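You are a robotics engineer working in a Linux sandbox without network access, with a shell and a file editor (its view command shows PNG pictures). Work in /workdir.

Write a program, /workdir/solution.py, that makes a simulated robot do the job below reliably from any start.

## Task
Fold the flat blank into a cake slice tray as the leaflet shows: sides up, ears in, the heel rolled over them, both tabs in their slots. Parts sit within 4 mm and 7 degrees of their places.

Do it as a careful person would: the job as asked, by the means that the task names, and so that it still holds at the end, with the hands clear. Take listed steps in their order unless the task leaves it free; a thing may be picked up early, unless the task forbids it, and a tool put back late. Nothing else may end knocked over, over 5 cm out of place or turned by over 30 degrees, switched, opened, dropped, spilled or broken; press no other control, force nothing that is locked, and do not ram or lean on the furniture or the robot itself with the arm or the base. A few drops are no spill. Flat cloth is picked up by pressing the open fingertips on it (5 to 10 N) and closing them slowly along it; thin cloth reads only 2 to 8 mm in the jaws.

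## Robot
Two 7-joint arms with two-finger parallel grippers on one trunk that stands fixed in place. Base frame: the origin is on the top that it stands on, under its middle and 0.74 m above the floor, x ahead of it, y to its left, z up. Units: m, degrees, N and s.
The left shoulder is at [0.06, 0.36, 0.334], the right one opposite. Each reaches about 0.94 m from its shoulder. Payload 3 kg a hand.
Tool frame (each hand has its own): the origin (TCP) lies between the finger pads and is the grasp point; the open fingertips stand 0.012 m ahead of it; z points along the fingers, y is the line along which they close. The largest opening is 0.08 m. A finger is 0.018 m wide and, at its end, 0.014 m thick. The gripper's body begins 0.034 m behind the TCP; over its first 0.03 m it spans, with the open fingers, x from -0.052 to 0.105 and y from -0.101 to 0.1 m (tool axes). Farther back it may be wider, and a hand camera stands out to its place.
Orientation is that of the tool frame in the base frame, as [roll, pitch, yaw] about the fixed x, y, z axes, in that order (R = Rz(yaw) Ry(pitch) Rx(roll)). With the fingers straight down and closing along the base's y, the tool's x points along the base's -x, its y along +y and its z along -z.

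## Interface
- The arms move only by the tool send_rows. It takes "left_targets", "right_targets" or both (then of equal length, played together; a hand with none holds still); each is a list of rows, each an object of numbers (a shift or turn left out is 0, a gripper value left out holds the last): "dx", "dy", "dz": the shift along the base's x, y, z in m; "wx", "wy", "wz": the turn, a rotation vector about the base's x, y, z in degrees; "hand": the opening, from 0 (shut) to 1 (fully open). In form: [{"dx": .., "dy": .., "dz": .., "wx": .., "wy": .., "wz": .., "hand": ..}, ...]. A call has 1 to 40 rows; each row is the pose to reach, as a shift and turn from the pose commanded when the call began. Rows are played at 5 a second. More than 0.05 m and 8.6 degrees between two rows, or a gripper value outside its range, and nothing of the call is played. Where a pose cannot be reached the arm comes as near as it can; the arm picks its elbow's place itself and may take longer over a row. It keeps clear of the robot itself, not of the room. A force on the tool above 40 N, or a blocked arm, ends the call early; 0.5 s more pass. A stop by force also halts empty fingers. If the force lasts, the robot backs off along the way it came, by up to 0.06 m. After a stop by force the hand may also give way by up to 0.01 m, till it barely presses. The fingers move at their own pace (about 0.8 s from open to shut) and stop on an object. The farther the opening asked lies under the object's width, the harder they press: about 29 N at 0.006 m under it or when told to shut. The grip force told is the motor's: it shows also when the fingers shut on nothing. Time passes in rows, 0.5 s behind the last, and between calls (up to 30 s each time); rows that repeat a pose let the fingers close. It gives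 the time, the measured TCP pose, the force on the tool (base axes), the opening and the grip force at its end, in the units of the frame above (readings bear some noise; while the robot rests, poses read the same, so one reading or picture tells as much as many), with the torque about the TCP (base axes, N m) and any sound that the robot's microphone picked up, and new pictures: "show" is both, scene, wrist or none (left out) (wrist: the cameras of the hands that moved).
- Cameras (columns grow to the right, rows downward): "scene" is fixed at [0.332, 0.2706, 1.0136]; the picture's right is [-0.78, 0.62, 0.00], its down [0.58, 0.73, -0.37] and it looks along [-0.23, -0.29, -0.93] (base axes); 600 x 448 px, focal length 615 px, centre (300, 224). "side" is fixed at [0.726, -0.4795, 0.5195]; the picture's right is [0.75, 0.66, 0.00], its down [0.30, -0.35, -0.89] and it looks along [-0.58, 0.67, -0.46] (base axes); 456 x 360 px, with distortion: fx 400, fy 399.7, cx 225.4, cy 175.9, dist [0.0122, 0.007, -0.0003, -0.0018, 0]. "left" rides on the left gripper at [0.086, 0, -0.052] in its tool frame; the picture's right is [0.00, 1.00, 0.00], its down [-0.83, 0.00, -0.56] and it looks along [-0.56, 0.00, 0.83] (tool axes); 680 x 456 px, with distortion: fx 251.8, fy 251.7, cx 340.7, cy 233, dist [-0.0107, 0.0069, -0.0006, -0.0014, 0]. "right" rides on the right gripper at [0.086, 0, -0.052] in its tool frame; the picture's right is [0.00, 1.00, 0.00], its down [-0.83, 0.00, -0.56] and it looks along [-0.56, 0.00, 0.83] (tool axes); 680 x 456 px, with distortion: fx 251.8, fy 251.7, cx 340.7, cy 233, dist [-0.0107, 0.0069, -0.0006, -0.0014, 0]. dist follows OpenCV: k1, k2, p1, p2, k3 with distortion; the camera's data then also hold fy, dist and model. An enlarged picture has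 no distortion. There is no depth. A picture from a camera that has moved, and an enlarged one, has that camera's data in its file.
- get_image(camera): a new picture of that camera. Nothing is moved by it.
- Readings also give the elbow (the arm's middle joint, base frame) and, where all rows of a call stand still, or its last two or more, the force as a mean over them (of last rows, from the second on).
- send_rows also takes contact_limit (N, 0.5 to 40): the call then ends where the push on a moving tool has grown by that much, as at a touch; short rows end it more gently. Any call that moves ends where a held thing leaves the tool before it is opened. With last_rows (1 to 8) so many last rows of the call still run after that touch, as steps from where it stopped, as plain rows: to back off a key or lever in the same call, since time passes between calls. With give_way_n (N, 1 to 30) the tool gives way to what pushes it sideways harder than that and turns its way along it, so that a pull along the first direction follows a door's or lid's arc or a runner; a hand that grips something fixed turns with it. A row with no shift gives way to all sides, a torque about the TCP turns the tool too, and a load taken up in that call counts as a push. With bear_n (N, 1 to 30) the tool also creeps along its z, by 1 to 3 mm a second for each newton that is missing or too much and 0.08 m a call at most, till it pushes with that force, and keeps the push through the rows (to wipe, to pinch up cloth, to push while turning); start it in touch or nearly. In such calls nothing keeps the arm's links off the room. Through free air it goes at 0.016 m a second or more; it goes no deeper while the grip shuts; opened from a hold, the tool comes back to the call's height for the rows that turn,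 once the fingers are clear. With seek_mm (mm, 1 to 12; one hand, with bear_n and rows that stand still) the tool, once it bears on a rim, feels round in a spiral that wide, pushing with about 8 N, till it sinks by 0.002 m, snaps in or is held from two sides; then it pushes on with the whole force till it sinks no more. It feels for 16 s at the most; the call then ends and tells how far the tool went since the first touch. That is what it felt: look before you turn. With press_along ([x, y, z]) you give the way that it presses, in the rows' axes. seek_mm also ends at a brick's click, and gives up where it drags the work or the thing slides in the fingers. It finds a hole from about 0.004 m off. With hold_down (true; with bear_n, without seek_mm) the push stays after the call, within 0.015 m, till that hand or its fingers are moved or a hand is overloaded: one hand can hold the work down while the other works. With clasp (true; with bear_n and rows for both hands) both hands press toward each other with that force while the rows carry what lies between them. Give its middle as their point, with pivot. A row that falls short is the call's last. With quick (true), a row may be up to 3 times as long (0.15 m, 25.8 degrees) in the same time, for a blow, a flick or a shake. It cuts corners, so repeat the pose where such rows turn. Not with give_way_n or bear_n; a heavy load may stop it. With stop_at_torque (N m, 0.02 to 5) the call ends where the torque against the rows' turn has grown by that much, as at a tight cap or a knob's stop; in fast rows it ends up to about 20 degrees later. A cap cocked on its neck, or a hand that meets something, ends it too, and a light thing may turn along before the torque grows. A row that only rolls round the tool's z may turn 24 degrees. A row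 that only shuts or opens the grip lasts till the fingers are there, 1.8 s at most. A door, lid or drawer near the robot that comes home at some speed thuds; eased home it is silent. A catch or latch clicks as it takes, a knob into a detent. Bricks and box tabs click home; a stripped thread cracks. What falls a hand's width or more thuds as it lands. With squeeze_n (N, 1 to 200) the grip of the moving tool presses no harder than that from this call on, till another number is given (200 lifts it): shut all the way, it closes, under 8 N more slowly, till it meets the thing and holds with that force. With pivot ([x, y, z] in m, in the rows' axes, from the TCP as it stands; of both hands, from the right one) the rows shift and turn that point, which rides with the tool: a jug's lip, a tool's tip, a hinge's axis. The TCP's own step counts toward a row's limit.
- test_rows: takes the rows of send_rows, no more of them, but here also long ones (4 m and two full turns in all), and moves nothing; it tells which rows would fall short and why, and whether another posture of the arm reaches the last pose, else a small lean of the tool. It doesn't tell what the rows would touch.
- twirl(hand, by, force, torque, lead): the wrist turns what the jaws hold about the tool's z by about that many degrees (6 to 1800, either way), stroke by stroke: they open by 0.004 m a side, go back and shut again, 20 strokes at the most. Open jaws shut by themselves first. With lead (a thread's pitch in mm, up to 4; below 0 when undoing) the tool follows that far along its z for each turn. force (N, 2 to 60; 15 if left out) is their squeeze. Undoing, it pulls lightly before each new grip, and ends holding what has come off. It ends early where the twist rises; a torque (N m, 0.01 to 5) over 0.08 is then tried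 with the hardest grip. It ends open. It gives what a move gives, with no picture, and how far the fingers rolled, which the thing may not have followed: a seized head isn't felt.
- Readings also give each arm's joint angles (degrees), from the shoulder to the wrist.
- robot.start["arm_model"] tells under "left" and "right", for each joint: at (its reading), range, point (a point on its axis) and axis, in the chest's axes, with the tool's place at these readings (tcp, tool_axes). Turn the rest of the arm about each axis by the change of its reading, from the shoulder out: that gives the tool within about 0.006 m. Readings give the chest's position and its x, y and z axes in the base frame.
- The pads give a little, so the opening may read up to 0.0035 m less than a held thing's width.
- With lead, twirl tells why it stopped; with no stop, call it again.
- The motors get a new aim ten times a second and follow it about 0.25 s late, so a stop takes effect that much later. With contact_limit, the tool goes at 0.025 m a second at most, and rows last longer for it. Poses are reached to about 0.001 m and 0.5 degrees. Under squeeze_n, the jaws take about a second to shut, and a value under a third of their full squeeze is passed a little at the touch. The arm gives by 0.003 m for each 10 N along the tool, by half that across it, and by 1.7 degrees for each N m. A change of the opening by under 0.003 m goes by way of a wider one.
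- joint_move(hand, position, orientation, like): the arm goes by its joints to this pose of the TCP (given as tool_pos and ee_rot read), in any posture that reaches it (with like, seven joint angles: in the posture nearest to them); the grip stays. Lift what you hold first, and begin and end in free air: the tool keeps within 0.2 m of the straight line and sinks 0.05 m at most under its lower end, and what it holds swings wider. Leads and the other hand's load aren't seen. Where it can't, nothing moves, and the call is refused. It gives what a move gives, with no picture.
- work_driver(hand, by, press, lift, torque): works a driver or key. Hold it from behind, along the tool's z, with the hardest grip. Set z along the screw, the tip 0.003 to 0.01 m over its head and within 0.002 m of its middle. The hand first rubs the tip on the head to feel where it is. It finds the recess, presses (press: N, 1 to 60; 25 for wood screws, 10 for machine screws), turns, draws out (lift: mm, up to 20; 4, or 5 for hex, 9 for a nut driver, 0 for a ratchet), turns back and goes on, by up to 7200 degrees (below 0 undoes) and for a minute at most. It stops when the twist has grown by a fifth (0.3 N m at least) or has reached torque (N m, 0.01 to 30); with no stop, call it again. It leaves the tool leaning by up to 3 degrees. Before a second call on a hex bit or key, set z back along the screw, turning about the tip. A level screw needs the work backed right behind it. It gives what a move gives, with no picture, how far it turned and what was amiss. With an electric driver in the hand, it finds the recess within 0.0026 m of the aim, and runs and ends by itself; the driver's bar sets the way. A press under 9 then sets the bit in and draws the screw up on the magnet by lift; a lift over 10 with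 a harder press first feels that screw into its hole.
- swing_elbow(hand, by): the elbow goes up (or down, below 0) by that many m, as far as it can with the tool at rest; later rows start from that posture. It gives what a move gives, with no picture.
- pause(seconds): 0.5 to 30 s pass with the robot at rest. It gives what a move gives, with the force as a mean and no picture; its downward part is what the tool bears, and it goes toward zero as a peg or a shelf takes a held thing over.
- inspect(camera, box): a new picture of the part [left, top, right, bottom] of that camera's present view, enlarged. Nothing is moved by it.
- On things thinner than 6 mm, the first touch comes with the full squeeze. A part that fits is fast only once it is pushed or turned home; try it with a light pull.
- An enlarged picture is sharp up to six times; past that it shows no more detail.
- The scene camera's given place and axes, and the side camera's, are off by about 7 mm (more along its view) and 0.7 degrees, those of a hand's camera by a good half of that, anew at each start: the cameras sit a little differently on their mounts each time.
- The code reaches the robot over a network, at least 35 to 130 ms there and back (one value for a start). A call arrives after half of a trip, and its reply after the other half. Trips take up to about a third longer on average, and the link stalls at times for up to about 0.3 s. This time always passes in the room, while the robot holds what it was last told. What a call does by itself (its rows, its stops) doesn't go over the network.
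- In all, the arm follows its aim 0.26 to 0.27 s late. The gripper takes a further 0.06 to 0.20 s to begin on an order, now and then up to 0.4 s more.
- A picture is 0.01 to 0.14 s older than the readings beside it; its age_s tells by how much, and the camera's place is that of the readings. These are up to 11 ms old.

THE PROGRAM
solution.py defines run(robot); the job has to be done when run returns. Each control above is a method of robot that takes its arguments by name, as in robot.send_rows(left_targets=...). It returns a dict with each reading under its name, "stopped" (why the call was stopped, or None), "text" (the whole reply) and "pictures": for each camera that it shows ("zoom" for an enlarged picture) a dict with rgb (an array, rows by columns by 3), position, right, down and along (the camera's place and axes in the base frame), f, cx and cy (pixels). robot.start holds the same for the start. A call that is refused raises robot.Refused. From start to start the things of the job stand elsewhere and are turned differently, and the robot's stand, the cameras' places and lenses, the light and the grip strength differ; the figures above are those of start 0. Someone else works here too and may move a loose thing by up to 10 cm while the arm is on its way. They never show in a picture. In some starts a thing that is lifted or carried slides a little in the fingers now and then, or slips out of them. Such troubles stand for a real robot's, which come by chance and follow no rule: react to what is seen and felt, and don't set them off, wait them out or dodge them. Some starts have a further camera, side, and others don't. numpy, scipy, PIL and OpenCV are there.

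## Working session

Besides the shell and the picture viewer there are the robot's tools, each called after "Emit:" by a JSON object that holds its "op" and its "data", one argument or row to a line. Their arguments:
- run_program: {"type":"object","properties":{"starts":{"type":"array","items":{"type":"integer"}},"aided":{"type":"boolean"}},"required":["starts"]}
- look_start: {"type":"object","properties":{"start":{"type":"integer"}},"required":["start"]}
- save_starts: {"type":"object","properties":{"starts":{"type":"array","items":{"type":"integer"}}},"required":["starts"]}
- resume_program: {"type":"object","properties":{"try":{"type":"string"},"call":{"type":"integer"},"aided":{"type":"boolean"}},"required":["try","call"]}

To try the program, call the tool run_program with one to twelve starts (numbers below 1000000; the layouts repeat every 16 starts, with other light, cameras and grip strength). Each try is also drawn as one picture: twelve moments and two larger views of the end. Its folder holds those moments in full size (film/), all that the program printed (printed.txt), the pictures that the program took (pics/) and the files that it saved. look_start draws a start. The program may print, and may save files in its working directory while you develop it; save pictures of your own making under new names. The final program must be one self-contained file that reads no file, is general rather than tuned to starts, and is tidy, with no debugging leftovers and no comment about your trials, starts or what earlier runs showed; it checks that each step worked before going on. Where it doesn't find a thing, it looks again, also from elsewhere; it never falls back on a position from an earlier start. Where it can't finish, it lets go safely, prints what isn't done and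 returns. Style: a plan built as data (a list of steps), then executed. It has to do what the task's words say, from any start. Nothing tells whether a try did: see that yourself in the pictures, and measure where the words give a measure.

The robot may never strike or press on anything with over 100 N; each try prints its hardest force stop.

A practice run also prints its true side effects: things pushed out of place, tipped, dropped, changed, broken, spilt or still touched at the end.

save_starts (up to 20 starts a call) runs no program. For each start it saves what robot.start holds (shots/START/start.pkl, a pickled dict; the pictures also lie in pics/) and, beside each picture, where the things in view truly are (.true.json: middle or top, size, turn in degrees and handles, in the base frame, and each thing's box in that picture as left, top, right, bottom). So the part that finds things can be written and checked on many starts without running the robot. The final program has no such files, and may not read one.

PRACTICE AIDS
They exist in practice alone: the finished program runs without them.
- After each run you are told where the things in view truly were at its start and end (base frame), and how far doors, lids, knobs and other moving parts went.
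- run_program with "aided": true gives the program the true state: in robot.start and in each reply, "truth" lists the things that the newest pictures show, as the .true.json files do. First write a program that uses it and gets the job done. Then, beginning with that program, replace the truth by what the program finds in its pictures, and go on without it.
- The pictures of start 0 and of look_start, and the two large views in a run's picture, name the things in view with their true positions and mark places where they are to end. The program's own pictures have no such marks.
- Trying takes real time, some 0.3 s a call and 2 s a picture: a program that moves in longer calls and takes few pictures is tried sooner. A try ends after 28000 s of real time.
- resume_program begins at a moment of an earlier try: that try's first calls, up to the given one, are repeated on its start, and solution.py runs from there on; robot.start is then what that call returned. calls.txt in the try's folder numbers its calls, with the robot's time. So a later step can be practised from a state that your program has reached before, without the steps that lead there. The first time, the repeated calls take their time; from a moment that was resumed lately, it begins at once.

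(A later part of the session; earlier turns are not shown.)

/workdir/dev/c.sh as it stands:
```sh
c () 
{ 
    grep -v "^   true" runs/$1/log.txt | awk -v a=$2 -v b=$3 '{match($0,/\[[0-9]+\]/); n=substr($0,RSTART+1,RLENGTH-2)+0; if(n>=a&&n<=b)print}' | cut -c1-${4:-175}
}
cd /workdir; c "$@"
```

```bash
cd /workdir && cat src/f_plan.py src/g_rig.py; cat dev/dbg.py dev/twice.py
```

```text
# ---------------------------------------------------------------- planning

ENOUGH = .02        # ease: clearance in m, with 6 degrees to a joint's limit counting as 0.01; more than this gains nothing
ONE_MORE_MOVE = .008


def follow(room, hand, q, poses):
    """Joint angles (n, K, 7) from the postures q along the poses (n, K, 4, 4), and the least ease so far (0: failed)."""
    arm = room.arms[hand]
    track, ease = np.zeros(poses.shape[:2] + (7,)), np.zeros(poses.shape[:2])
    alive, least = np.arange(len(q)), np.full(len(q), ENOUGH)
    for k in range(poses.shape[1]):
        if not len(alive):
            break
        p, there = arm.solve(q, poses[alive, k])
        least = np.minimum(least, np.minimum(room.clear(arm.spheres(p), hand), (arm.margin(p) - 3) / 600))
        good = there & (np.abs(p - q).max(axis=1) < .6) & (least > 0)
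        alive, q, least = alive[good], p[good], least[good]
        track[alive, k], ease[alive, k] = q, least
    return track, ease


def tracks(room, hand, frames, way):
    """All the ways in which the arm can follow a way given in each of the frames: frame's index, joint angles, ease."""
    poses = frames[:, None] @ np.array(dense(way, .05, 20))
    free = np.flatnonzero(room.clear(placed(poses, HAND), True).min(axis=1) > 0)
    owner, q = room.arms[hand].postures(poses[free, 0]) if len(free) else (free, np.zeros((0, 7)))
    track, ease = follow(room, hand, q, poses[free[owner]])
    done = ease[:, -1] > 0
    return free[owner][done], track[done], ease[done, -1]


def worth(ease):
    """What a margin is worth: little room counts the more against a choice."""
    return ease - 1.5 * np.maximum(.008 - ease, 0)


def choices(room, hand, frames, ways, now, holding=False):
    """For each frame in which the arm can go one of the ways, its best few choices: ease, cost, way, postures on it."""
    found = {}
    for way in ways:
        for i, track, ease in zip(*tracks(room, hand, frames, way.poses)):
            cost = way.flaw + 3e-4 * np.abs(track[0] - now).sum() + .006 * holding
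            found.setdefault(i, []).append((ease, cost, way, track[np.linspace(0, len(track) - 1, 8).round().astype(int)]))
    if holding:
        track, ease = follow(room, hand, now[None], frames[:, None] @ TIP_GRIP)
        found.setdefault(0, []).append((ease[0, 0], 0, ways[0], track[0, [0] * 8]))
    return {i: sorted(some, key=lambda choice: choice[1] - worth(choice[0]))[:8] for i, some in found.items()}


class Setup:
    """The place of the card, which hand works at its tip, the heel hand's way, and the postures that both begin in."""

    def __init__(self, ways, frame, tip, way, postures, ease, merit):
        self.ways, self.frame, self.way, self.postures, self.ease, self.merit = ways, frame, way, postures, ease, merit
        self.tip, self.heel, self.facing = tip, OTHER[tip], way.facing


def setups(room, ways, frames, limits, floors, now, gripping=None):
    """The best setup in each frame that has one of more merit than its floor; limits is the ease of the card itself."""
    best, floors, n = {}, floors.copy(), -len(HAND)
    for tip, toward in (('left', 1), ('right', -1)):
        heel, own = OTHER[tip], np.flatnonzero(frames[:, 1, 0] * toward > -.4)
        at_tip = choices(room, tip, frames[own], ways[0], now[tip], gripping == tip and len(own) == 1)
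        own, at_tip = own[list(at_tip)], list(at_tip.values())
        for j, at_heel in choices(room, heel, frames[own], ways[1], now[heel]).items():
            i = own[j]
            pairs = [(min(a[0], b[0], limits[i]), a[1] + b[1], b[2], a[3], b[3]) for a in at_tip[j] for b in at_heel]
            for ease, cost, way, tip_track, heel_track in sorted(pairs, key=lambda pair: pair[1] - worth(pair[0])):
                if worth(ease) - cost <= floors[i]:
                    break
                A, B = room.arms[tip].spheres(tip_track), room.arms[heel].spheres(heel_track)
                A, hand, B = A[:, :n].reshape(-1, 4), A[:, n:].reshape(-1, 4), (B.reshape(-1, 4), B[:, :n].reshape(-1, 4))
                ease = min(ease, min(apart(A, B[0]), apart(hand, B[1])) - .005)     # the ways themselves keep the hands apart
                if ease > 0 and worth(ease) - cost > floors[i]:
                    floors[i] = worth(ease) - cost
                    best[i] = Setup(ways, frames[i], tip, way, {tip: tip_track[0], heel: heel_track[0]}, ease, floors[i])
    return best


def best_setup(room, card, ways, following, frames, costs, now, gripping=None):
    """The setup of most merit, less its cost, where the card lies (the first frame) or in another; None if there is none.

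    A place that also serves the following ways saves moving the card once more.
    """
    limits = np.minimum(room.clear(placed(frames, card.dots())), room.on_table(moved(frames, PANELS[0][0]))) + .012
    limits[0] += .008                               # the card lies there already
    order = np.array([i for i in np.argsort(costs) if limits[i] > .004], int)
    best, value = None, -1
    for batch in np.array_split(order, len(order) // 150 + 1):
        if not len(batch) or value > ENOUGH - costs[batch[0]] - .004:
            break
        found = setups(room, ways, frames[batch], limits[batch], value + costs[batch], now, gripping)
        batch, found = batch[list(found)], list(found.values())
        if following and found:
            floors = np.array([setup.merit - ONE_MORE_MOVE for setup in found])
            later = setups(room, following, frames[batch], limits[batch], floors, found[floors.argmax()].postures)
            for j, setup in enumerate(found):
                setup.merit = min(setup.merit, later[j].merit) if j in later else floors[j]
        for i, setup in zip(batch, found):
            if setup.merit - costs[i] > value:
                best, value = setup, setup.merit - costs[i]
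    return best


class Roads:
    """The ways along which the card can slide over the table, on a grid of places of its middle."""

    RANGES = np.arange(-.08, .45, .02), np.arange(-.3, .31, .02), np.arange(0, 360, 10)
    MIDDLE = np.array([.03, 0, 0])
    SWING = np.radians(.15)                         # m of way that a degree of turn counts as

    def __init__(self, room, card, spots):
        self.frames = flat(*grid(*self.RANGES).T) @ pose(-self.MIDDLE)
        gap = np.zeros(len(self.frames))
        for part in np.array_split(np.arange(len(gap)), 10):
            T = self.frames[part]
            S = placed(T, card.dots())
            hand = np.max([room.clear(placed(T @ spot, HAND), True) for spot in spots], axis=0)
            gap[part] = np.min([room.clear(S) + .012, room.off_leaflet(S) * 3, hand, room.on_table(moved(T, PANELS[0][0])) + .01], axis=0)
        toll = 1 + (np.maximum(.022 - gap, 0) / .008) ** 2
        shape = [len(r) for r in self.RANGES]
        cell = grid(*map(np.arange, shape))
        edges = []
        for step in grid(*[(-1, 0, 1)] * 3)[14:]:
            a = np.flatnonzero(((cell + step >= 0) & (cell + step < shape))[:, :2].all(axis=1))
            b = np.ravel_multi_index((cell[a] + step).T, shape, mode='wrap')
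            edges.append((np.linalg.norm(step * [.02, .02, 10 * self.SWING]) * (toll[a] + toll[b]) / 2, a, b))
        length, a, b = map(np.concatenate, zip(*edges))
        self.graph = coo_matrix((length, (a, b)), shape=(len(gap),) * 2).tocsr()

    def way_length(self, A, B):
        turn = (yaw_of(A) - yaw_of(B) + 180) % 360 - 180
        return np.hypot(np.linalg.norm(moved(A - B, self.MIDDLE[None])[..., 0, :], axis=-1), turn * self.SWING)

    def costs(self, frame):
        """For each place, the cost of the way from frame, and the place before it on that way."""
        return dijkstra(self.graph, False, self.way_length(self.frames, frame).argmin(), True)

    def route(self, frame, goal):
        before, way = self.costs(goal)[1], [self.way_length(self.frames, frame).argmin()]
        while before[way[-1]] >= 0:
            way.append(before[way[-1]])
        return [frame, *self.frames[way[1:-1]], goal]


def joint_route(room, card, hand, start, goal, other, seed):
    """Postures from start to goal between which the arm can go straight, clear of the room, the card and the other arm."""
    arm, obstacles = room.arms[hand], (room.arms[OTHER[hand]].spheres(other), placed(card.frame, card.dots()))

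    def gaps(q):
        S = arm.spheres(q)
        return np.stack(room.gaps(S, hand) + [apart(S, O) for O in obstacles] + [(S[..., 2] - S[..., 3]).min(-1) - .05], axis=-1)

    def line(a, b):
        return np.linspace(a, b, int(np.abs(b - a).max() / .04) + 2)

    def free(q):
        """Where an end is tighter than is wanted, the way has to gain room as it leaves that end."""
        need = (at_ends + np.abs(q[:, None] - ends).max(axis=-1)[..., None] * wanted * 2).min(axis=1) - .001
        return (gaps(q) >= np.minimum(need, wanted)).all(axis=-1)

    def advance(tree, toward):
        """Grows the tree toward a posture as far as it is free; True if it gets there."""
        nearest = min(tree, key=lambda way: np.abs(way[-1] - toward).sum())
        q = line(nearest[-1], toward)
        blocked = np.flatnonzero(~free(q))
        if not len(blocked) or blocked[0] > 2:
            tree.append(nearest + [q[blocked[0] - 2 if len(blocked) else -1]])
        return not len(blocked)

    def shortened(way):
        for _ in range(40):
            (a, b), (s, t) = np.sort(random.choice(len(way) - 1, 2, replace=False)), random.uniform(size=2)
            p, q = way[a] + s * (way[a + 1] - way[a]), way[b] + t * (way[b + 1] - way[b])
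            if free(line(p, q)).all():
                way = way[:a + 1] + [p, q] + way[b + 1:]
        kept = [0]
        while kept[-1] < len(way) - 1:
            kept.append(next((j for j in range(len(way) - 1, kept[-1] + 1, -1) if free(line(way[kept[-1]], way[j])).all()), kept[-1] + 1))
        return [way[j] for j in kept]

    ends, random = np.array([start, goal]), np.random.default_rng(seed)
    at_ends = gaps(ends)
    if not seed and np.abs(goal - start).max() < .8 and (gaps(line(start, goal)) > np.minimum(at_ends.min(axis=0), .015) - .002).all():
        return [start, goal]
    low, high = np.maximum(ends.min(axis=0) - .7, arm.lo + .1), np.minimum(ends.max(axis=0) + .7, arm.hi - .1)
    for wanted in np.outer([1, .5, .25], [.03, .01, .015, .025, .02, .02]):
        if not seed and free(line(start, goal)).all():
            return [start, goal]
        trees, found = ([[start]], [[goal]]), []
        for i in range(800):
            grown, rest = trees if i % 2 else trees[::-1]
            advance(grown, random.uniform(low, high))
            if len(grown) > 1 and advance(rest, grown[-1][-1]):
                found.append(shortened(trees[0][-1] + trees[1][-1][-2::-1]))
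                trees = [[start]], [[goal]]
                if len(found) == 4:
                    break
        if found:
            return min(found, key=lambda way: np.abs(np.diff(way, axis=0)).sum())
    raise NoWay(f'the {hand} arm has no free way')

# ---------------------------------------------------------------- the robot

STIFFNESS = 3300                                    # N for each m that an arm gives along its tool


class Rig:
    """The robot's controls, in terms of poses; every move is given from the pose that was last measured."""

    def __init__(self, robot):
        self.robot, self.now = robot, dict(robot.start)
        self.arms = {hand: Arm(self.now['arm_model'][hand], np.array(self.now['chest position']), hand) for hand in HANDS}
        self.mounts = {camera: np.zeros(6) for camera in self.now['pictures']}
        self.clicks = 0

    def call(self, control, **arguments):
        try:
            reply = getattr(self.robot, control)(**arguments)
        except self.robot.Refused as refusal:
            raise NoWay(f'{control} was refused: {refusal}') from None
        self.now.update(reply)
        self.clicks += ''.join(re.findall('heard:.*', reply['text'])).count('click')
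        return reply

    def pose(self, hand):
        return pose(self.now[hand + '_tool_pos'], Rotation.from_euler('xyz', self.now[hand + '_ee_rot'], degrees=True).as_matrix())

    def joints(self, hand):
        return np.radians(self.now[hand + '_joint angles'])

    def force(self, hand):
        return np.array(self.now[hand + '_ft_force'])

    def gap(self, hand):
        return self.now[hand + '_finger_gap']

    def view(self, camera):
        return View(self.call('get_image', camera=camera)['pictures'][camera], self.mounts[camera])

    def play(self, hand, poses, gaps=None, carrying=False, jolts=0, **options):
        """One row for each pose. The rows go on where the card has only come free of the fingers, and after so many jolts."""
        gaps, first, releases = np.broadcast_to(np.nan if gaps is None else gaps, len(poses)), 0, 0 if carrying else 3
        while first < len(poses):
            here, rows = self.pose(hand), []
            for T, gap in zip(poses[first:first + 40], gaps[first:]):
                values = [*(T - here)[:3, 3], *np.degrees(turn_between(here, T)), np.clip(gap / OPEN, 0, 1)]
                rows.append({name: float(x) for name, x in zip(('dx', 'dy', 'dz', 'wx', 'wy', 'wz', 'hand'), values) if not np.isnan(x)})
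            stopped = self.call('send_rows', **{hand + '_targets': rows}, **options)['stopped'] or ''
            releases, jolts = releases - ('left the tool' in stopped), jolts - (bool(stopped) and 'left the tool' not in stopped)
            if min(releases, jolts) < 0:
                raise Stopped(f'the {hand} hand {stopped}')
            row = re.search(r'row (\d+)', stopped)
            first += max(int(row[1]) - 2, 0) if row else 40

    def go(self, hand, *poses, gap=None, step=.025, turn=6, **options):
        """Straight through the poses."""
        self.play(hand, dense([self.pose(hand), *poses], step, turn)[1:], gap, **options)
        if max(np.divide(distance(self.pose(hand), poses[-1]), [.012, 6])) > 1:
            raise Trouble(f'the {hand} hand falls short of its way')

    def trace(self, hand, frame, facing, points):
        """Leads the knuckle slowly through points (u, z, gap, lean, v) of a frame, from the first one on."""
        rows = np.vstack([np.linspace(a, b, int(np.max(np.abs(np.subtract(b, a)) / [.003, .003, .008, 3, .003])) + 2)[1:]
                          for a, b in zip(points, points[1:])])
        self.play(hand, [frame @ knuckle(facing, *row) for row in rows], rows[:, 2])

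    def nudge(self, hand, by, **options):
        self.go(hand, shifted(self.pose(hand), by), **options)

    def jaws(self, hand, gap, **options):
        self.play(hand, [self.pose(hand)] * 5, gap, **options)

    def press(self, hand, force, farthest=.02):
        """Pushes down, in small steps, till the hand bears that force."""
        lowest = self.pose(hand)[2, 3] - farthest
        for _ in range(20):
            missing = force - self.force(hand)[2]
            if missing < 1.5:
                return
            if self.pose(hand)[2, 3] < lowest:
                break
            self.nudge(hand, -Z * min(.003, missing / 4000), jolts=1)
        raise Trouble(f'the {hand} hand finds nothing to press on')

    def unload(self, hand):
        """Takes back what the arm has given while it pressed down, so that the hand stays where it is without a load."""
        if self.force(hand)[2] > 3:
            self.nudge(hand, Z * (self.force(hand)[2] / STIFFNESS + .0005))

    def skim(self, hand, T):
        """Lowers the fingertips to within a mm of the table, over the pose T, but not onto it: there they would judder."""
        self.go(hand, raised(T, .004))
        self.go(hand, raised(T, .001))
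        for _ in range(6):
            if self.force(hand)[2] > 1.8:
                self.nudge(hand, .0006 * Z)
            elif self.pose(hand)[2, 3] > TIP + .00105:
                self.nudge(hand, -.0005 * Z)

    def touch(self, hand, way, force, farthest):
        """Creeps that way till the hand pushes with about that force."""
        start, idle = self.pose(hand)[:3, 3], self.force(hand)
        for _ in range(5):
            self.play(hand, [self.pose(hand)] * 6, bear_n=force, press_along=way.tolist())
            if (self.pose(hand)[:3, 3] - start) @ way > farthest:
                break
            if (idle - self.force(hand)) @ way > force / 2:
                return
        raise Trouble(f'the {hand} hand does not meet the edge of the card')

    def toward(self, hand, goal):
        """Goes straight to a pose, or as far toward it as the arm's posture lets it."""
        arm, q, last = self.arms[hand], self.joints(hand)[None], self.pose(hand)
        for T in dense([last, goal], .01)[1:]:
            q, there = arm.solve(q, T)
            if not there[0] or arm.margin(q)[0] < min(3, arm.margin(self.joints(hand)) - .5):
                break
            last = T
        if distance(last, self.pose(hand))[0] > .003:
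            self.go(hand, last)

    def lift(self, hand, z=HOVER):
        self.unload(hand)
        if self.pose(hand)[2, 3] < z + TIP:
            self.toward(hand, raised(self.pose(hand), z))

    def hop(self, hand, q):
        T = self.arms[hand].place(q)
        reply = self.call('joint_move', hand=hand, position=T[:3, 3].tolist(), like=np.degrees(q).tolist(),
                          orientation=Rotation.from_matrix(T[:3, :3]).as_euler('xyz', degrees=True).tolist())
        if reply['stopped']:
            raise Trouble(f'the {hand} arm {reply["stopped"]}')
        if np.abs(self.joints(hand) - q).max() > .3:
            raise NoWay(f'the {hand} arm took another posture')

    def travel(self, room, card, hand, goal):
        """Takes the arm to a posture through free air, in hops that are short enough to be nearly straight."""
        self.lift(hand)
        for attempt in range(3):
            if np.abs(self.joints(hand) - goal).max() < .02:
                return
            way = joint_route(room, card, hand, self.joints(hand), goal, self.joints(OTHER[hand]), attempt)
            try:
                for a, b in zip(way, way[1:]):
                    hops = np.abs((b - a) * [1.3, 1.3, 1.3, 1.3, 1, 1, .6]).max() * (1 + attempt) / 1.1
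                    for q in np.linspace(a, b, int(hops) + 2)[1:]:
                        self.hop(hand, q)
                return
            except NoWay:
                continue
        raise NoWay(f'the {hand} arm does not get to its posture')


# ---- dev
import time as _t
np.set_printoptions(precision=3, suppress=True, linewidth=200)
_S = dict(n=0, truth={}, t0=_t.time(), job=None, verbose=1)
_print = print
def print(*a):
    with open('log.txt', 'a') as f: _print(*a, file=f)
    if not str(a[0]).startswith(('[', '  ', '==')): _print(f"[{_S['n']}]", *a)
_call = Rig.call
def _short(n): return ''.join(w[0] for w in n[17:].split()).upper()
def _dcall(self, control, **a):
    try: r = _call(self, control, **a)
    except Trouble as t:
        print('REFUSED', t, {h: np.degrees(self.joints(h)).round().astype(int).tolist() for h in HANDS}, a.get('hand'), np.round(a.get('like', 0)).tolist(), np.round(a.get('position', 0), 3)); raise
    _S['n'] += 1
    for t in r.get('truth') or []: _S['truth'][t['name']] = t
    if control == 'get_image' and _S.get('ang') and _true(): print('   true', np.nan_to_num(_true()[1], nan=-99).round(1))
    hand = a.get('hand') or next((h for h in HANDS if h + '_targets' in a), None)
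    if hand and (_S['verbose'] or r['stopped']):
        B = _S['job'].card.frame; M = np.linalg.inv(B) @ self.pose(hand); p = (M[:3, 3] + TIP * M[:3, 2]) * 1000; F = B[:3, :3].T @ self.force(hand)
        s = f"  [{_S['n']}] {control[:4]} {hand[0]} n{len(a.get(hand + '_targets', []))}{' bear' if 'bear_n' in a else ''} p {p[0]:.1f} {p[1]:.1f} {p[2]:.1f} F {F[0]:.1f} {F[1]:.1f} {F[2]:.1f} g {self.gap(hand) * 1000:.1f}/{self.now[hand + '_grip_force']:.0f}"
        if control == 'joint_move': s += f" q {np.degrees(self.joints(hand)).round().astype(int).tolist()} dq {np.abs(np.degrees(self.joints(hand)) - a['like']).max():.0f}"
        extra = [l for l in r['text'].split('\n') if l.strip() and not l.startswith(('left_', 'right_', 'time', 'chest', 'right joints', 'left joints', 'head pan', 'stops so far', 'stopped in'))]
        print(s + (f" STOP {r['stopped']}" if r['stopped'] else '') + (f' TEXT {extra}' if extra else ''))
    return r
Rig.call = _dcall
def _true():
    T = _S['truth']; t = T.get('cake slice blank')
    if not t: return None
    B = flat(*t['centre'][:2], t['yaw'] + 90) @ pose([-.0875, 0, 0])
    return B, np.array([T.get('cake slice blank ' + f, {}).get('now', np.nan) for f in FOLDS]), t['tilt']
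_fit = fit
def fit(views, card, doubt, *a, **k):
    c, left, ag = _fit(views, card, doubt, *a, **k); tr = _true()
    s = f"[{_S['n']}] fit {c.state[0]:.4f} {c.state[1]:.4f} {c.state[2]:.1f} moved {(np.linalg.inv(card.frame) @ c.frame)[:2, 3] * 1000} {c.state[2] - card.state[2]:.1f} folds {c.folds.round().astype(int)} agree {ag.sum():.2f} {(ag * 1000).round().astype(int)} stray {stray(views, c):.2f} doubt {left[0] * 1000:.1f} {left[1] * 1000:.1f} {left[2]:.1f}"
    if tr:
        E = np.linalg.inv(tr[0] @ pose([.0875, 0, 0])) @ c.frame @ pose([.0875, 0, 0]); s += f" | err {E[0, 3] * 1000:.1f} {E[1, 3] * 1000:.1f} {yaw_of(E):.1f} true {np.nan_to_num(tr[1], nan=-99).round().astype(int)}" + (f' tilt {tr[2]}' if tr[2] else '')
    print(s.replace('  ', ' ').replace('  ', ' '))
    if len(a) > 2: print('   mounts', {n: (m * [1000, 1000, 1000, 1, 1, 1]).round(2).tolist() for n, m in _S['job'].rig.mounts.items()})
    return c, left, ag
_WAYS = {'L': SIDE_WAYS[1], 'R': SIDE_WAYS[-1], 'ears': EARS_WAYS, 'heel': HEEL_WAYS}
def _wn(ways): return next(k for k, w in _WAYS.items() if w is ways)
_best = best_setup
def best_setup(room, card, ways, following, frames, *a):
    s = _best(room, card, ways, following, frames, *a)
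    print(f"[{_S['n']}] setup {_wn(ways)} of {len(frames)}:", s and f"ease {s.ease * 1000:.0f} merit {s.merit * 1000:.0f} {s.frame[:2, 3]} {yaw_of(s.frame):.0f} tip {s.tip} {s.facing} way {ways[1].index(s.way)} " + str([np.degrees(q).round().astype(int).tolist() for q in s.postures.values()]), f"t {_t.time() - _S['t0']:.0f}")
    return s
_leaf = find_leaflet
def find_leaflet(views):
    T, s = _leaf(views); print(f"[{_S['n']}] leaflet {T[:2, 3]} {yaw_of(T):.0f} score {s:.2f}"); return T, s
_fc = find_card
def find_card(views, card, *a):
    p, s = _fc(views, card, *a); print(f"[{_S['n']}] find_card {p} score {s:.2f}"); return p, s
_leg = Job.leg
def _dleg(self, frames, ways):
    r = _leg(self, frames, ways); print(f"[{_S['n']}] leg {r[0]} way {ways.index(r[1])}/{len(ways)} steps {len(r[3])}/{len(frames)} to {r[3][-1][:2, 3]} {yaw_of(r[3][-1]):.0f} q {np.degrees(r[2][0]).round().astype(int).tolist()}"); return r
Job.leg = _dleg
_init = Job.__init__
def _dinit(self, robot):
    _S['job'] = self; _init(self, robot)
Job.__init__ = _dinit

import pickle as _p, base64 as _b
def _wrap(i, name, step):
    def f(job, *a):
        print(f"== [{_S['n']}] {name} t {_t.time() - _S['t0']:.0f}"); _S['ang'] = i >= 7
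        su = job.setup and dict(vars(job.setup), ways=_wn(job.setup.ways), way=job.setup.ways[1].index(job.setup.way))
        st = dict(at=i, n=_S['n'], state=job.card.state, loose=job.loose, gripping=job.gripping, setup=su, leaflet=job.room.leaflet, table=job.room.table,
                  mounts=job.rig.mounts, clicks=job.rig.clicks, at_work=job.at_work, now={k: v for k, v in job.rig.now.items() if k not in ('pictures', 'truth', 'text')})
        open(f"state_{_S['n']:03d}.txt", 'w').write(_b.b64encode(_p.dumps(st)).decode())
        return step(job, *a)
    return f
PLAN = [(n, _wrap(i, n, s), a, b) for i, (n, s, a, b) in enumerate(PLAN)]
def _resume(robot, code):
    st = _p.loads(_b.b64decode(code))
    class R:
        start = dict(st['now'], pictures=dict.fromkeys(st['mounts']))
        def __getattr__(self, k): return getattr(robot, k)
    job = Job(R()); job.card.state[:] = st['state']; job.loose = st['loose']; job.gripping = st['gripping']; job.room.leaflet = st['leaflet']; job.room.table = st['table']; job.rig.mounts = st['mounts']; job.rig.clicks = st['clicks']; job.at_work = st.get('at_work', job.at_work)
    if st['setup']:
        job.setup = Setup.__new__(Setup); w = _WAYS[st['setup']['ways']]; vars(job.setup).update(st['setup'], ways=w, way=w[1][st['setup']['way']])
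    _S['n'] = st['n']; return job, st['at']
def where(job, tag='', cam=None):
    job.rig.view(cam or 'scene'); B, f, tilt = _true(); E = np.linalg.inv(job.card.frame) @ B
    print(f'where {tag}: heel', (E[:2, 3] * 1000).round(1), 'tip', ((E @ [.175, 0, 0, 1])[:2] * 1000 - [175, 0]).round(1), f'yaw {yaw_of(E):.0f}', np.nan_to_num(f, nan=-99).round(), 'tilt', tilt)
ATTEMPTS = 2
```

View /workdir/runs/062_start0/film.png

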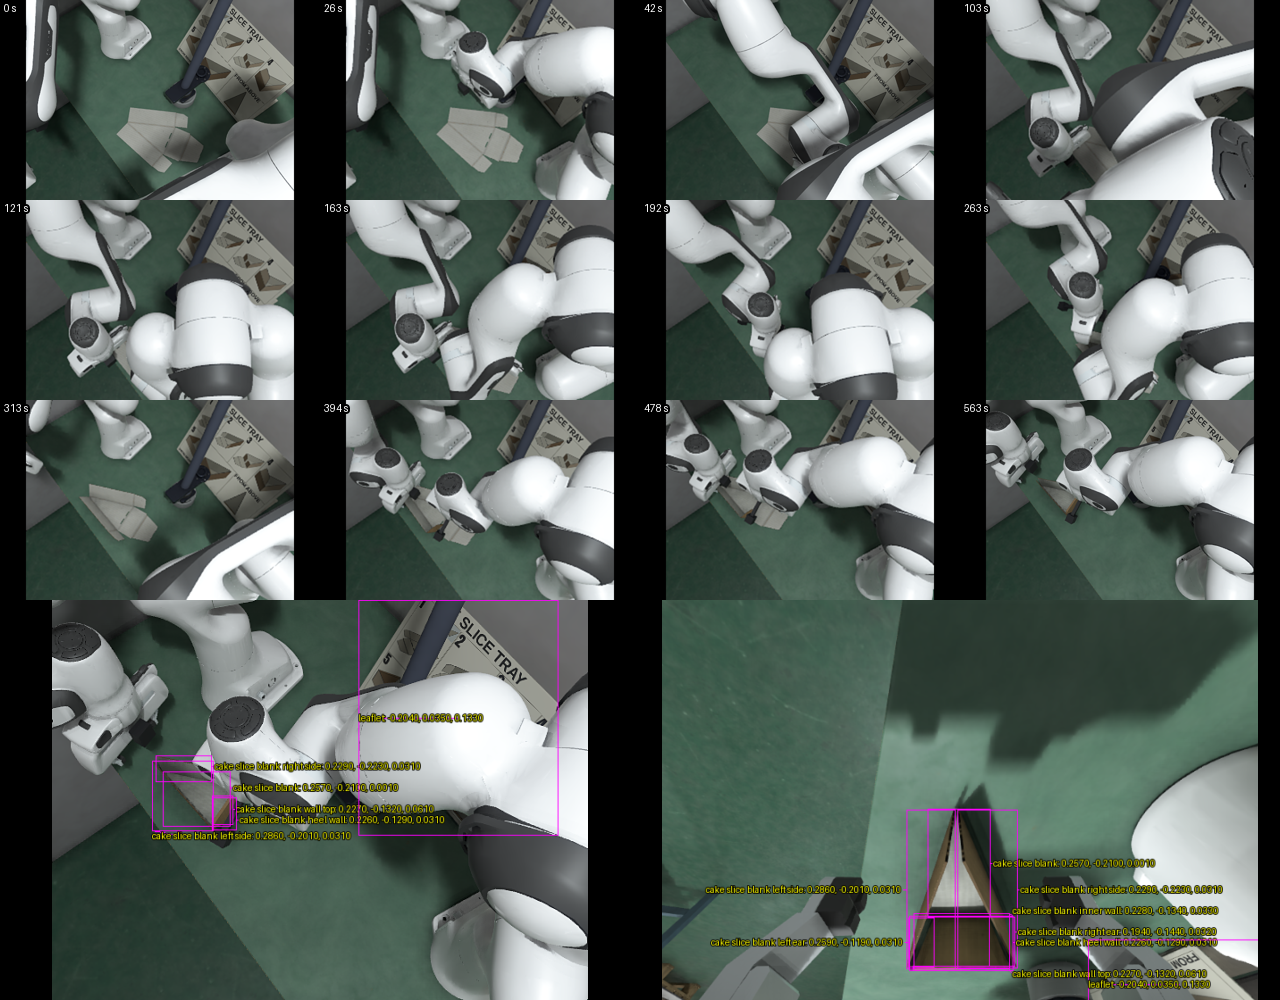

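```bash
cd /workdir; cp solution.py dev/sol_062.py; dev/c.sh 062_start0 160 243 170 | awk '!/ fit /||!s[$1]++'
```

```text
[161] fit 0.2295 -0.0663 -70.3 moved [-0.692 -1.164] 0.3 folds [90 91 90 0 0 0 0] agree 0.58 [ 0 164 24 0 128 112 8 148] stray 0.00 doubt 0.2 0.3 0.1 | err 1.0 0.7 0.7 tr
== [161] turn the right ear in t 595
[163] fit 0.2295 -0.0659 -70.3 moved [-0.371 0.078] -0.0 folds [89 91 90 0 0 0 0] agree 0.59 [ 0 192 20 0 108 112 4 156] stray 0.00 doubt 0.2 0.3 0.1 | err 0.6 0.8 0.7 tr
  [164] send l n6 p -63.6 -81.8 40.6 F -0.2 0.2 -0.9 g 79.7/0
  [165] send l n39 p -73.7 -37.4 43.1 F 0.0 -0.5 0.0 g 79.7/0
  [166] send l n2 p -74.1 -37.4 89.0 F -0.5 0.2 0.6 g 79.7/0
  [167] send l n2 p -59.7 0.7 89.6 F -0.5 -0.6 0.0 g 79.7/0
[169] fit 0.2371 -0.0641 -73.3 moved [0.87 7.742] -3.0 folds [92 92 90 91 0 0 0] agree 0.52 [ 0 72 60 0 56 140 8 180] stray 0.00 doubt 0.2 0.3 0.2 | err 1.0 -0.1 -0.3 tru
== [169] raise the heel wall t 633
[169] setup heel of 1: ease 8 merit 7 [ 0.237 -0.064] -73 tip right 90 way 0 [[50, 21, -32, 155, -121, -13, 34], [-44, 26, 102, 157, -44, 38, -66]] t 633
[169] setup heel of 30133: ease 8 merit 6 [ 0.237 -0.064] -73 tip right 90 way 0 [[71, 12, -55, 152, -154, -23, 66], [-44, 26, 102, 157, -44, 38, -66]] t 650
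  [170] send r n1 p 166.3 -0.5 14.4 F 1.1 0.2 1.4 g 14.2/8
  [171] send r n5 p 166.7 -0.1 13.8 F -0.1 0.8 -1.1 g 80.0/0
  [172] send r n1 p 166.8 -0.1 19.4 F -0.2 -0.0 0.4 g 80.0/0
  [173] send r n2 p 201.4 1.2 20.8 F 0.8 -0.4 -0.2 g 80.0/0
  [174] send r n3 p 201.8 2.1 88.6 F -0.9 0.7 -0.2 g 80.0/0
  [175] join l n0 p -248.4 250.1 310.9 F 0.0 -0.5 0.5 g 79.7/0 q [16, -22, 6, 141, -6, 76, -15] dq 1
  [176] join l n0 p -358.5 278.4 457.7 F 0.2 -0.2 -0.5 g 79.7/0 q [0, -40, 0, 135, 0, 85, 0] dq 0
[178] leaflet [-0.108  0.029] 176 score 0.81
[180] fit 0.2358 -0.0625 -73.4 moved [-1.933 -0.74 ] -0.1 folds [58 58 91 91 0 0 0] agree 1.04 [ 0 372 236 148 104 84 4 96] stray 0.00 doubt 0.5 0.8 0.2 | err 0.3 -0.3 0.
== [180] raise the heel wall t 742
[180] setup heel of 1: ease 7 merit 4 [ 0.236 -0.063] -73 tip right 90 way 0 [[72, 12, -55, 152, -154, -23, 67], [-45, 26, 103, 157, -45, 38, -66]] t 742
[180] setup heel of 30133: ease 10 merit 9 [ 0.23  -0.132] -70 tip right 90 way 0 [[73, 15, -74, 157, -143, -24, 34], [63, 1, 8, 149, 0, 30, -89]] t 767
[180] leg right way 0/9 steps 6/6 to [ 0.23  -0.132] -70 q [76, 13, -60, 153, -150, -24, 62]
  [181] send r n4 p 200.2 0.0 20.7 F -1.2 0.2 -0.1 g 80.0/0
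  [182] send r n5 p 164.5 -1.1 17.8 F -1.2 0.7 -0.7 g 80.0/0
  [183] send r n5 p 164.7 -0.5 18.3 F -0.8 -0.9 0.0 g 16.5/9
  [184] send r n10 p 227.9 -16.1 18.4 F -0.3 -0.0 0.0 g 16.5/9
[184] setup heel of 1: ease 11 merit 10 [ 0.229 -0.131] -70 tip right 90 way 0 [[25, 18, -21, 158, -130, -8, 24], [62, 1, 10, 149, 0, 30, -88]] t 805
  [185] join l n0 p -312.9 290.7 400.4 F -0.2 1.5 0.0 g 79.7/0 q [13, -33, 6, 138, -4, 83, -22] dq 1
  [186] join l n0 p -79.9 0.0 139.4 F 1.4 -0.1 0.4 g 79.7/0 q [56, 1, 15, 149, 0, 30, -89] dq 5
[188] fit 0.2303 -0.1312 -69.9 moved [0.896 0.88 ] -0.1 folds [90 91 91 92 0 0 0] agree 0.67 [ 0 172 84 0 56 164 12 184] stray 0.00 doubt 0.2 0.3 0.2 | err 0.8 1.1 0.1 tr
  [189] send r n5 p 163.9 -1.2 18.3 F 0.3 -0.9 0.3 g 44.4/1
  [190] send r n1 p 164.0 -1.2 16.1 F 1.3 -0.3 0.4 g 44.4/0
  [191] send r n1 p 163.7 -1.2 13.0 F 0.3 0.6 0.6 g 44.4/0
  [192] send r n1 p 164.3 -0.2 9.6 F 0.3 -0.1 -0.1 g 44.3/0
  [193] send r n1 p 164.6 -0.5 8.8 F -0.4 -0.3 9.5 g 44.3/0
  [194] send r n1 p 164.6 -0.6 8.7 F -1.0 1.4 14.2 g 44.6/0
[196] fit 0.2281 -0.1255 -69.8 moved [-6.131 -0.038] 0.1 folds [65 65 91 92 0 0 0] agree 0.78 [ 0 128 176 56 60 180 8 172] stray 0.00 doubt 0.2 0.2 0.1 | err 0.7 0.1 0.2 
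  [197] send l n4 p -143.3 10.5 75.1 F 1.0 0.3 0.1 g 0.0/22
  [198] send l n3 p -143.2 13.3 3.9 F 0.0 -0.4 0.3 g 0.0/23
  [199] send l n1 p -142.2 11.8 1.4 F 0.5 -0.3 0.6 g 0.0/23
  [200] send l n1 p -142.3 12.2 0.6 F -0.8 0.2 -0.3 g 0.0/23
  [201] send l n6 bear p -138.4 12.1 0.1 F -3.5 0.0 0.4 g 0.0/22
  [202] send l n22 bear p -133.1 11.7 29.1 F -2.5 0.5 0.7 g 0.0/22
  [203] send l n22 bear p -111.5 12.2 53.4 F -1.1 0.4 1.0 g 0.0/23
  [204] send l n4 p -123.5 11.5 57.3 F 0.0 0.0 -0.6 g 0.0/23
  [205] send l n3 p -145.3 12.7 51.1 F -0.2 -0.3 -0.8 g 0.0/22
[207] fit 0.2282 -0.1268 -69.8 moved [ 1.273 -0.398] -0.0 folds [67 67 91 93 0 12 6] agree 0.43 [ 0 52 56 0 44 124 4 148] stray 0.00 doubt 0.3 0.4 0.2 | err 1.4 1.0 0.2 t
  [208] send l n4 p -145.1 12.8 6.2 F -0.1 0.1 0.2 g 0.0/22
  [209] send l n40 p -49.4 -1.1 77.3 F -0.4 -0.7 0.0 g 14.0/0
  [210] send l n22 p -9.1 -0.5 66.4 F -0.7 1.1 0.6 g 60.0/0
  [211] send r n1 p 169.5 -0.9 17.3 F -0.1 -0.3 -1.4 g 43.8/0
  [212] send r n5 p 169.9 -0.7 17.6 F -0.2 -0.5 0.6 g 15.1/9
  [213] send r n5 p 170.0 -0.7 17.5 F -0.1 -0.4 -0.2 g 19.7/1
  [214] send r n1 p 169.4 -1.3 14.9 F 0.4 0.3 1.5 g 19.6/1
  [215] send r n1 p 169.3 -0.9 14.2 F -0.1 0.4 11.2 g 19.5/1
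  [216] send r n1 p 169.2 -0.9 14.1 F 1.2 -0.4 17.1 g 19.5/0
[218] fit 0.2271 -0.1307 -68.9 moved [ 3.322 -2.342] 0.9 folds [ 87 88 106 106 66 77 18] agree 0.64 [ 0 340 88 0 0 168 4 36] stray 0.00 doubt 0.2 0.4 0.1 | err 0.6 0.5 0.
== [218] roll the heel over the ears t 910
  [219] send l n2 p -9.3 0.6 64.9 F -0.8 -0.3 0.5 g 59.9/0
  [220] send l n22 p 5.7 0.7 31.2 F -2.0 0.8 0.9 g 17.4/3 STOP stopped in row 22 (left hand): the held thing left the tool; the commanded pose is now the measured one
  [221] send l n2 p 5.8 -0.3 31.9 F -6.3 0.3 4.6 g 16.6/6
== [221] press the tabs into their slots t 929
  [222] send l n1 p 4.4 -0.3 34.1 F -2.8 0.2 2.6 g 13.9/22
  [223] send l n12 p 0.6 0.2 33.6 F -3.5 -1.0 3.0 g 6.5/15
  [224] send l n5 p 0.5 0.2 33.7 F -0.1 0.7 -0.6 g 30.5/0
  [225] send l n2 p 0.4 0.5 72.8 F -0.3 0.6 -1.1 g 30.5/0
  [226] send l n1 p 2.9 -0.1 73.1 F -0.3 0.0 0.3 g 0.0/20
  [227] send l n1 p 3.0 -0.2 64.3 F -0.8 0.2 -0.9 g 0.0/20
  [228] send l n1 p 2.2 -0.5 62.5 F 0.4 0.3 1.2 g 0.0/20
  [229] send l n1 p 2.7 -0.6 62.0 F -0.1 0.1 4.7 g 0.0/20 TEXT ['heard: click, click']
  [230] send l n1 p 3.1 -0.7 61.9 F -2.7 -0.3 7.0 g 0.0/20
  [231] send l n1 p 3.3 -0.8 61.9 F -4.2 0.7 9.7 g 0.0/20
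== [231] let go and see that the tray holds t 956
  [232] send l n1 p 2.9 -0.6 62.0 F -0.5 -1.6 3.3 g 0.0/20
  [233] send l n4 p 2.0 0.2 141.2 F 0.3 -0.3 -0.3 g 0.0/20
  [234] send l n4 p -78.9 1.0 138.0 F 0.0 0.1 0.5 g 0.0/20
[236] fit 0.2255 -0.1297 -68.7 moved [-1.546 -1.203] 0.2 folds [ 86 87 106 106 91 90 90] agree 0.48 [ 0 212 96 0 0 172 0 0] stray 0.00 doubt 0.4 0.4 0.2 | err 1.3 -0.3 0.
  [237] send r n5 p 167.4 -0.5 14.4 F 0.6 -0.4 0.4 g 79.8/0
  [238] send r n1 p 167.4 -0.3 20.0 F 0.2 -1.2 -0.7 g 79.8/0
  [239] send r n2 p 202.3 -1.9 20.2 F 0.2 -0.6 0.1 g 79.8/0
  [240] send r n3 p 201.0 -0.7 88.9 F 0.2 0.5 0.0 g 79.8/0
[242] fit 0.2255 -0.1297 -68.8 moved [-0.022 0.091] -0.1 folds [ 86 87 108 108 91 90 90] agree 1.01 [ 0 316 304 4 0 280 104 0] stray 0.00 doubt 0.4 0.3 0.2 | err 1.2 -0.3
  [243] send r n1 p 201.7 -1.5 97.0 F 0.2 0.5 -0.2 g 79.8/0
```

```bash
cd /workdir && grep -n "true" runs/062_start0/log.txt | tail -8 | cut -c1-260; echo; dev/c.sh 062_start1 240 340 200 | awk '!/ fit /||!s[$1]++'
```

```text
291:   true [ 86.3  85.7 107.  106.9  90.7  87.1  92.1]
292:[242] fit 0.2255 -0.1297 -68.8 moved [-0.022 0.091] -0.1 folds [ 86 87 108 108 91 90 90] agree 1.01 [ 0 316 304 4 0 280 104 0] stray 0.00 doubt 0.4 0.3 0.2 | err 1.2 -0.3 0.2 true [ 86 86 107 107 91 87 92]
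293:[242] fit 0.2253 -0.1287 -69.0 moved [-1.038 0.207] -0.2 folds [ 86 87 107 107 0 0 0] agree 0.73 [ 0 312 360 4 56 0 0 0] stray 0.24 doubt 0.4 0.6 0.2 | err 0.2 -0.4 0.0 true [ 86 86 107 107 91 87 92]
294:[242] fit 0.2252 -0.1287 -68.9 moved [-1.084 0.117] -0.2 folds [ 86 87 107 107 0 14 6] agree 0.76 [ 0 312 320 4 52 0 0 68] stray 0.24 doubt 0.4 0.6 0.2 | err 0.2 -0.4 0.1 true [ 86 86 107 107 91 87 92]
295:[242] fit 0.2253 -0.1286 -68.9 moved [-1.149 0.214] -0.2 folds [ 86 87 108 108 17 29 8] agree 0.72 [ 0 324 332 4 52 0 0 4] stray 0.27 doubt 0.4 0.6 0.2 | err 0.1 -0.4 0.1 true [ 86 86 107 107 91 87 92]
296:[242] fit 0.2256 -0.1299 -68.9 moved [0.176 0.118] -0.2 folds [ 86 87 108 108 69 42 10] agree 0.85 [ 0 320 276 4 4 248 0 0] stray 0.17 doubt 0.4 0.3 0.2 | err 1.4 -0.4 0.1 true [ 86 86 107 107 91 87 92]
297:[242] fit 0.2256 -0.1300 -68.9 moved [0.279 0.048] -0.1 folds [ 86 87 108 108 52 60 42] agree 0.68 [ 0 304 340 4 4 12 0 12] stray 0.25 doubt 0.5 1.3 0.2 | err 1.5 -0.4 0.1 true [ 86 86 107 107 91 87 92]
298:[242] fit 0.2256 -0.1297 -68.8 moved [-0.037 0.102] -0.1 folds [ 86 87 108 108 91 90 90] agree 1.05 [ 0 316 344 4 0 280 104 0] stray 0.00 doubt 0.4 0.3 0.2 | err 1.2 -0.3 0.2 true [ 86 86 107 107 91 87 92]

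  [240] send r n3 p 201.6 1.1 89.2 F -0.8 0.0 0.3 g 79.7/0
  [241] join l n0 p -163.5 182.1 287.5 F 0.3 -0.6 -0.1 g 79.5/0 q [23, -15, 16, 142, -11, 48, 48] dq 2
  [242] join l n0 p -437.0 186.5 457.5 F -0.6 -0.0 -0.4 g 79.5/0 q [0, -40, 0, 135, 0, 85, 0] dq 0
[244] leaflet [ 0.344 -0.003] 15 score 0.93
[246] fit 0.2748 -0.0983 -81.4 moved [-1.369 -2.018] 0.6 folds [58 57 89 88 0 0 0] agree 1.06 [ 0 260 236 104 104 120 0 240] stray 0.00 doubt 0.4 0.7 0.2 | err 0.5 -2.1 -0.4 true [59 56 86 83 0 0 0]
== [246] raise the heel wall t 790
[246] setup heel of 1: ease 10 merit 9 [ 0.275 -0.098] -81 tip right -90 way 1 [[62, 12, -55, 153, -155, -23, 66], [28, -1, 34, 151, 1, 30, 70]] t 790
  [247] join r n0 p 199.7 -0.7 89.8 F 0.4 -0.1 -0.1 g 79.7/0 q [63, 12, -56, 153, -154, -23, 64] dq 2
  [248] join l n0 p -79.8 0.1 140.0 F 0.3 -0.2 0.2 g 79.5/0 q [27, -1, 34, 151, 1, 30, 70] dq 0
[250] fit 0.2753 -0.0955 -81.6 moved [-2.666 0.864] -0.2 folds [57 56 91 87 0 0 0] agree 1.28 [ 0 292 320 64 160 136 12 292] stray 0.00 doubt 0.2 0.3 0.1 | err -2.2 -1.6 -0.6 true [59 56 86 83 0 0 0]
  [251] send r n4 p 201.6 1.0 19.1 F 0.0 0.3 -0.1 g 79.7/0
  [252] send r n5 p 164.0 -2.0 19.4 F 0.2 0.4 -0.4 g 79.7/0
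  [253] send r n5 p 164.1 -2.0 19.4 F -0.2 0.2 0.0 g 18.6/9
  [254] send r n5 p 164.1 -2.0 19.4 F 0.2 0.1 0.0 g 43.7/1
  [255] send r n1 p 164.0 -2.0 17.8 F -0.2 1.1 0.0 g 43.7/0
  [256] send r n1 p 165.5 -1.4 14.9 F 0.4 0.8 0.6 g 43.7/0
  [257] send r n1 p 164.6 -0.9 11.5 F 0.7 0.7 0.3 g 43.7/0
  [258] send r n1 p 164.3 -0.7 9.4 F -1.0 0.2 5.3 g 43.8/0
  [259] send r n1 p 164.1 -0.6 9.2 F 1.1 0.0 15.4 g 43.8/0
[261] fit 0.2739 -0.0898 -82.0 moved [-5.87 -0.471] -0.4 folds [65 65 91 87 0 0 0] agree 0.68 [ 0 104 168 28 56 132 8 180] stray 0.00 doubt 0.2 0.3 0.1 | err -2.7 -0.5 -0.0 true [67 66 86 83 0 0 0]
  [262] send l n4 p -144.0 12.2 74.9 F 0.4 -0.2 -0.5 g 0.0/24
  [263] send l n3 p -142.1 12.3 4.6 F -0.1 0.9 -0.4 g 0.0/23
  [264] send l n1 p -142.6 10.9 1.2 F 0.7 -0.8 -0.4 g 0.0/23
  [265] send l n1 p -142.4 11.4 0.1 F -2.4 -0.4 3.2 g 0.0/22
  [266] send l n1 p -142.3 11.5 0.2 F -0.0 -0.2 0.1 g 0.0/23
  [267] send l n6 bear p -136.2 11.5 0.3 F -3.2 0.3 0.0 g 0.0/23
  [268] send l n22 bear p -129.9 11.3 28.5 F -4.5 0.3 0.7 g 0.0/23
  [269] send l n22 bear p -108.3 11.5 52.9 F -2.1 1.2 1.4 g 0.0/23
  [270] send l n4 p -120.1 12.3 56.8 F 1.2 -0.8 -0.7 g 0.0/23
  [271] send l n4 p -146.8 11.6 49.4 F -0.3 -0.1 0.8 g 0.0/23
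[273] fit 0.2735 -0.0903 -81.6 moved [ 0.409 -0.458] 0.4 folds [65 65 91 87 1 12 6] agree 0.40 [ 0 52 56 4 0 120 4 160] stray 0.00 doubt 0.2 0.5 0.2 | err -2.3 -0.4 0.4 true [66 66 86 83 0 14 6]
  [274] send l n4 p -144.3 13.2 7.6 F 0.5 -0.6 -0.3 g 0.0/23
  [275] send l n40 p -47.5 -2.0 78.4 F -0.8 -0.8 1.1 g 14.5/0
  [276] send l n22 p -9.7 0.2 64.6 F -1.3 -0.3 2.6 g 59.6/0
  [277] send r n1 p 169.3 0.6 18.8 F 1.8 -0.7 -0.2 g 43.9/1
  [278] send r n5 p 169.5 1.0 18.1 F 0.3 -0.8 0.2 g 15.9/10
  [279] send r n5 p 169.4 0.7 19.0 F -0.2 -0.8 -0.7 g 20.4/1
  [280] send r n1 p 170.3 1.3 16.3 F 1.0 0.6 0.6 g 20.4/1
  [281] send r n1 p 170.1 1.1 14.4 F 0.3 0.1 4.2 g 20.4/1
  [282] send r n1 p 170.0 0.8 14.2 F 0.6 2.1 15.0 g 20.5/1
  [283] send r n1 p 170.0 0.7 14.1 F 1.9 1.5 21.2 g 20.4/1
[285] fit 0.2728 -0.0930 -81.6 moved [ 2.626 -1.12 ] 0.1 folds [ 88 87 106 106 59 76 19] agree 0.57 [ 0 196 244 0 0 128 0 0] stray 0.03 doubt 0.3 0.7 0.2 | err -1.6 -1.1 -0.6 true [ 87 86 104 103 60 8
== [285] roll the heel over the ears t 900
  [286] send l n2 p -8.6 0.2 66.0 F 0.1 0.2 0.7 g 59.6/0
  [287] send l n22 p 15.4 0.4 66.8 F -0.8 0.1 5.4 g 34.9/0 STOP stopped in row 13 (left hand): the force on the tool passed its limit at 43 N (the readings are from after the stop); the commanded pose
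  [288] send l n1 p 15.2 0.1 67.3 F -0.3 0.3 0.2 g 31.6/0
  [289] send l n3 p 16.5 1.1 142.3 F 0.7 0.8 0.5 g 31.6/0
  [290] send r n1 p 167.5 0.2 15.6 F -0.2 -0.3 1.0 g 20.4/1
  [291] send r n5 p 167.5 0.2 15.5 F 0.2 0.8 -0.5 g 79.8/0
  [292] send r n1 p 167.1 1.0 19.9 F -0.8 -1.2 0.1 g 79.8/0
  [293] send r n2 p 202.3 0.8 19.6 F -0.5 -0.1 0.7 g 79.8/0
  [294] send r n3 p 202.5 1.2 91.4 F -0.2 0.7 -0.1 g 79.8/0
[296] leaflet [ 0.344 -0.003] 15 score 0.58
[298] fit 0.2700 -0.0904 -81.4 moved [-3.024 -2.368] 0.2 folds [ 55 58 106 106 57 75 19] agree 0.92 [ 0 340 452 0 72 28 0 24] stray 0.00 doubt 0.4 0.4 0.1 | err -2.5 -2.5 -0.4 true [59 56 86 83 42 49 
== [298] raise the heel wall t 923
[298] setup heel of 1: ease 10 merit 9 [ 0.271 -0.09 ] -82 tip right -90 way 1 [[65, 11, -56, 153, -155, -23, 68], [28, -2, 34, 152, 3, 30, 68]] t 923
  [299] join r n0 p 200.0 0.1 90.4 F 0.6 -0.4 0.5 g 79.8/0 q [65, 11, -56, 153, -156, -23, 69] dq 1
  [300] join l n0 p -80.0 -0.3 139.9 F -0.1 0.3 1.1 g 31.6/0 q [26, -2, 36, 153, 3, 29, 68] dq 1
[302] fit 0.2712 -0.0905 -81.4 moved [0.579 0.134] 0.1 folds [ 57 57 106 106 41 48 7] agree 1.01 [ 0 328 336 0 68 168 84 24] stray 0.00 doubt 0.3 0.4 0.1 | err -2.2 -1.3 -0.4 true [59 56 86 83 42 49 8
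  [303] send r n4 p 203.3 -0.6 19.2 F -0.3 -0.9 0.4 g 79.8/0
  [304] send r n5 p 162.5 -0.5 18.9 F 0.1 0.1 0.5 g 79.8/0
  [305] send r n5 p 162.6 -0.6 18.9 F 0.4 -0.1 0.3 g 19.8/9
  [306] send r n5 p 162.6 -0.5 18.9 F 0.2 -0.3 -0.3 g 44.0/0
  [307] send r n1 p 162.4 -0.1 16.2 F -0.6 0.2 0.6 g 44.0/0
  [308] send r n1 p 162.5 -0.1 13.3 F 0.2 -0.1 -0.6 g 44.0/0
  [309] send r n1 p 162.9 -0.6 10.4 F -0.5 1.6 3.0 g 44.3/1
  [310] send r n1 p 162.9 -0.2 10.0 F 1.3 1.6 10.1 g 44.3/1
  [311] send r n1 p 162.6 -0.2 9.9 F 2.9 0.6 10.5 g 44.3/0
  [312] send r n1 p 162.3 -0.1 9.8 F 0.6 0.2 14.1 g 44.3/1
[314] fit 0.2695 -0.0865 -81.2 moved [-4.295 -1.093] 0.1 folds [ 66 66 106 106 41 48 7] agree 0.28 [ 0 116 132 16 0 20 0 0] stray 0.02 doubt 0.5 0.6 0.3 | err -1.2 -1.0 0.8 true [68 66 86 82 18 49 8]
  [315] send l n11 p -142.5 12.1 7.2 F 0.0 -0.5 0.3 g 0.0/25
  [316] send l n40 p -50.6 -0.3 77.0 F -1.0 0.3 1.0 g 14.9/0
  [317] send l n22 p -8.9 -0.2 66.1 F -0.1 -0.1 0.0 g 59.8/0
  [318] send r n1 p 167.8 0.3 17.9 F 1.5 0.7 -0.5 g 43.9/1
  [319] send r n5 p 168.1 0.3 18.0 F 0.8 0.3 -0.4 g 18.6/9
  [320] send r n5 p 168.1 0.3 18.0 F 1.5 -0.0 0.1 g 23.0/1
  [321] send r n1 p 166.9 0.2 15.5 F 0.8 0.7 0.8 g 23.1/1
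  [322] send r n1 p 166.8 0.0 14.1 F 0.9 -0.1 5.5 g 22.9/1
  [323] send r n1 p 166.6 0.3 13.8 F 1.6 -0.6 21.3 g 22.9/1
[325] fit 0.2699 -0.0895 -81.6 moved [ 3.038 -0.084] -0.3 folds [ 88 86 106 106 61 76 19] agree 0.58 [ 0 180 272 0 0 128 0 0] stray 0.02 doubt 0.3 0.6 0.2 | err -2.1 -1.0 0.4 true [ 88 86 104 103 62 8
== [325] roll the heel over the ears t 999
  [326] send l n1 p -10.3 -0.2 66.2 F 0.3 0.3 -0.2 g 59.8/0
  [327] send l n22 p 19.3 0.7 65.9 F -0.9 -0.4 6.9 g 30.9/0 STOP stopped in row 14 (left hand): the force on the tool passed its limit at 46 N (the readings are from after the stop); the commanded pos
  [328] send l n1 p 19.1 0.6 66.2 F -1.1 -0.4 2.1 g 31.2/0
  [329] send l n3 p 18.7 0.2 140.3 F -0.1 0.4 -0.1 g 31.2/0
  [330] send r n5 p 163.3 1.5 14.0 F -0.2 -0.3 5.2 g 80.0/0
  [331] send r n1 p 163.2 2.7 15.1 F 0.3 -0.0 -0.4 g 80.0/0
  [332] send r n1 p 163.0 2.5 20.4 F 0.8 0.5 -0.9 g 80.0/0
  [333] send r n2 p 198.0 0.6 19.4 F -0.0 0.5 0.9 g 80.0/0
  [334] send r n3 p 198.1 1.9 92.0 F 0.5 0.0 -0.7 g 80.0/0
```

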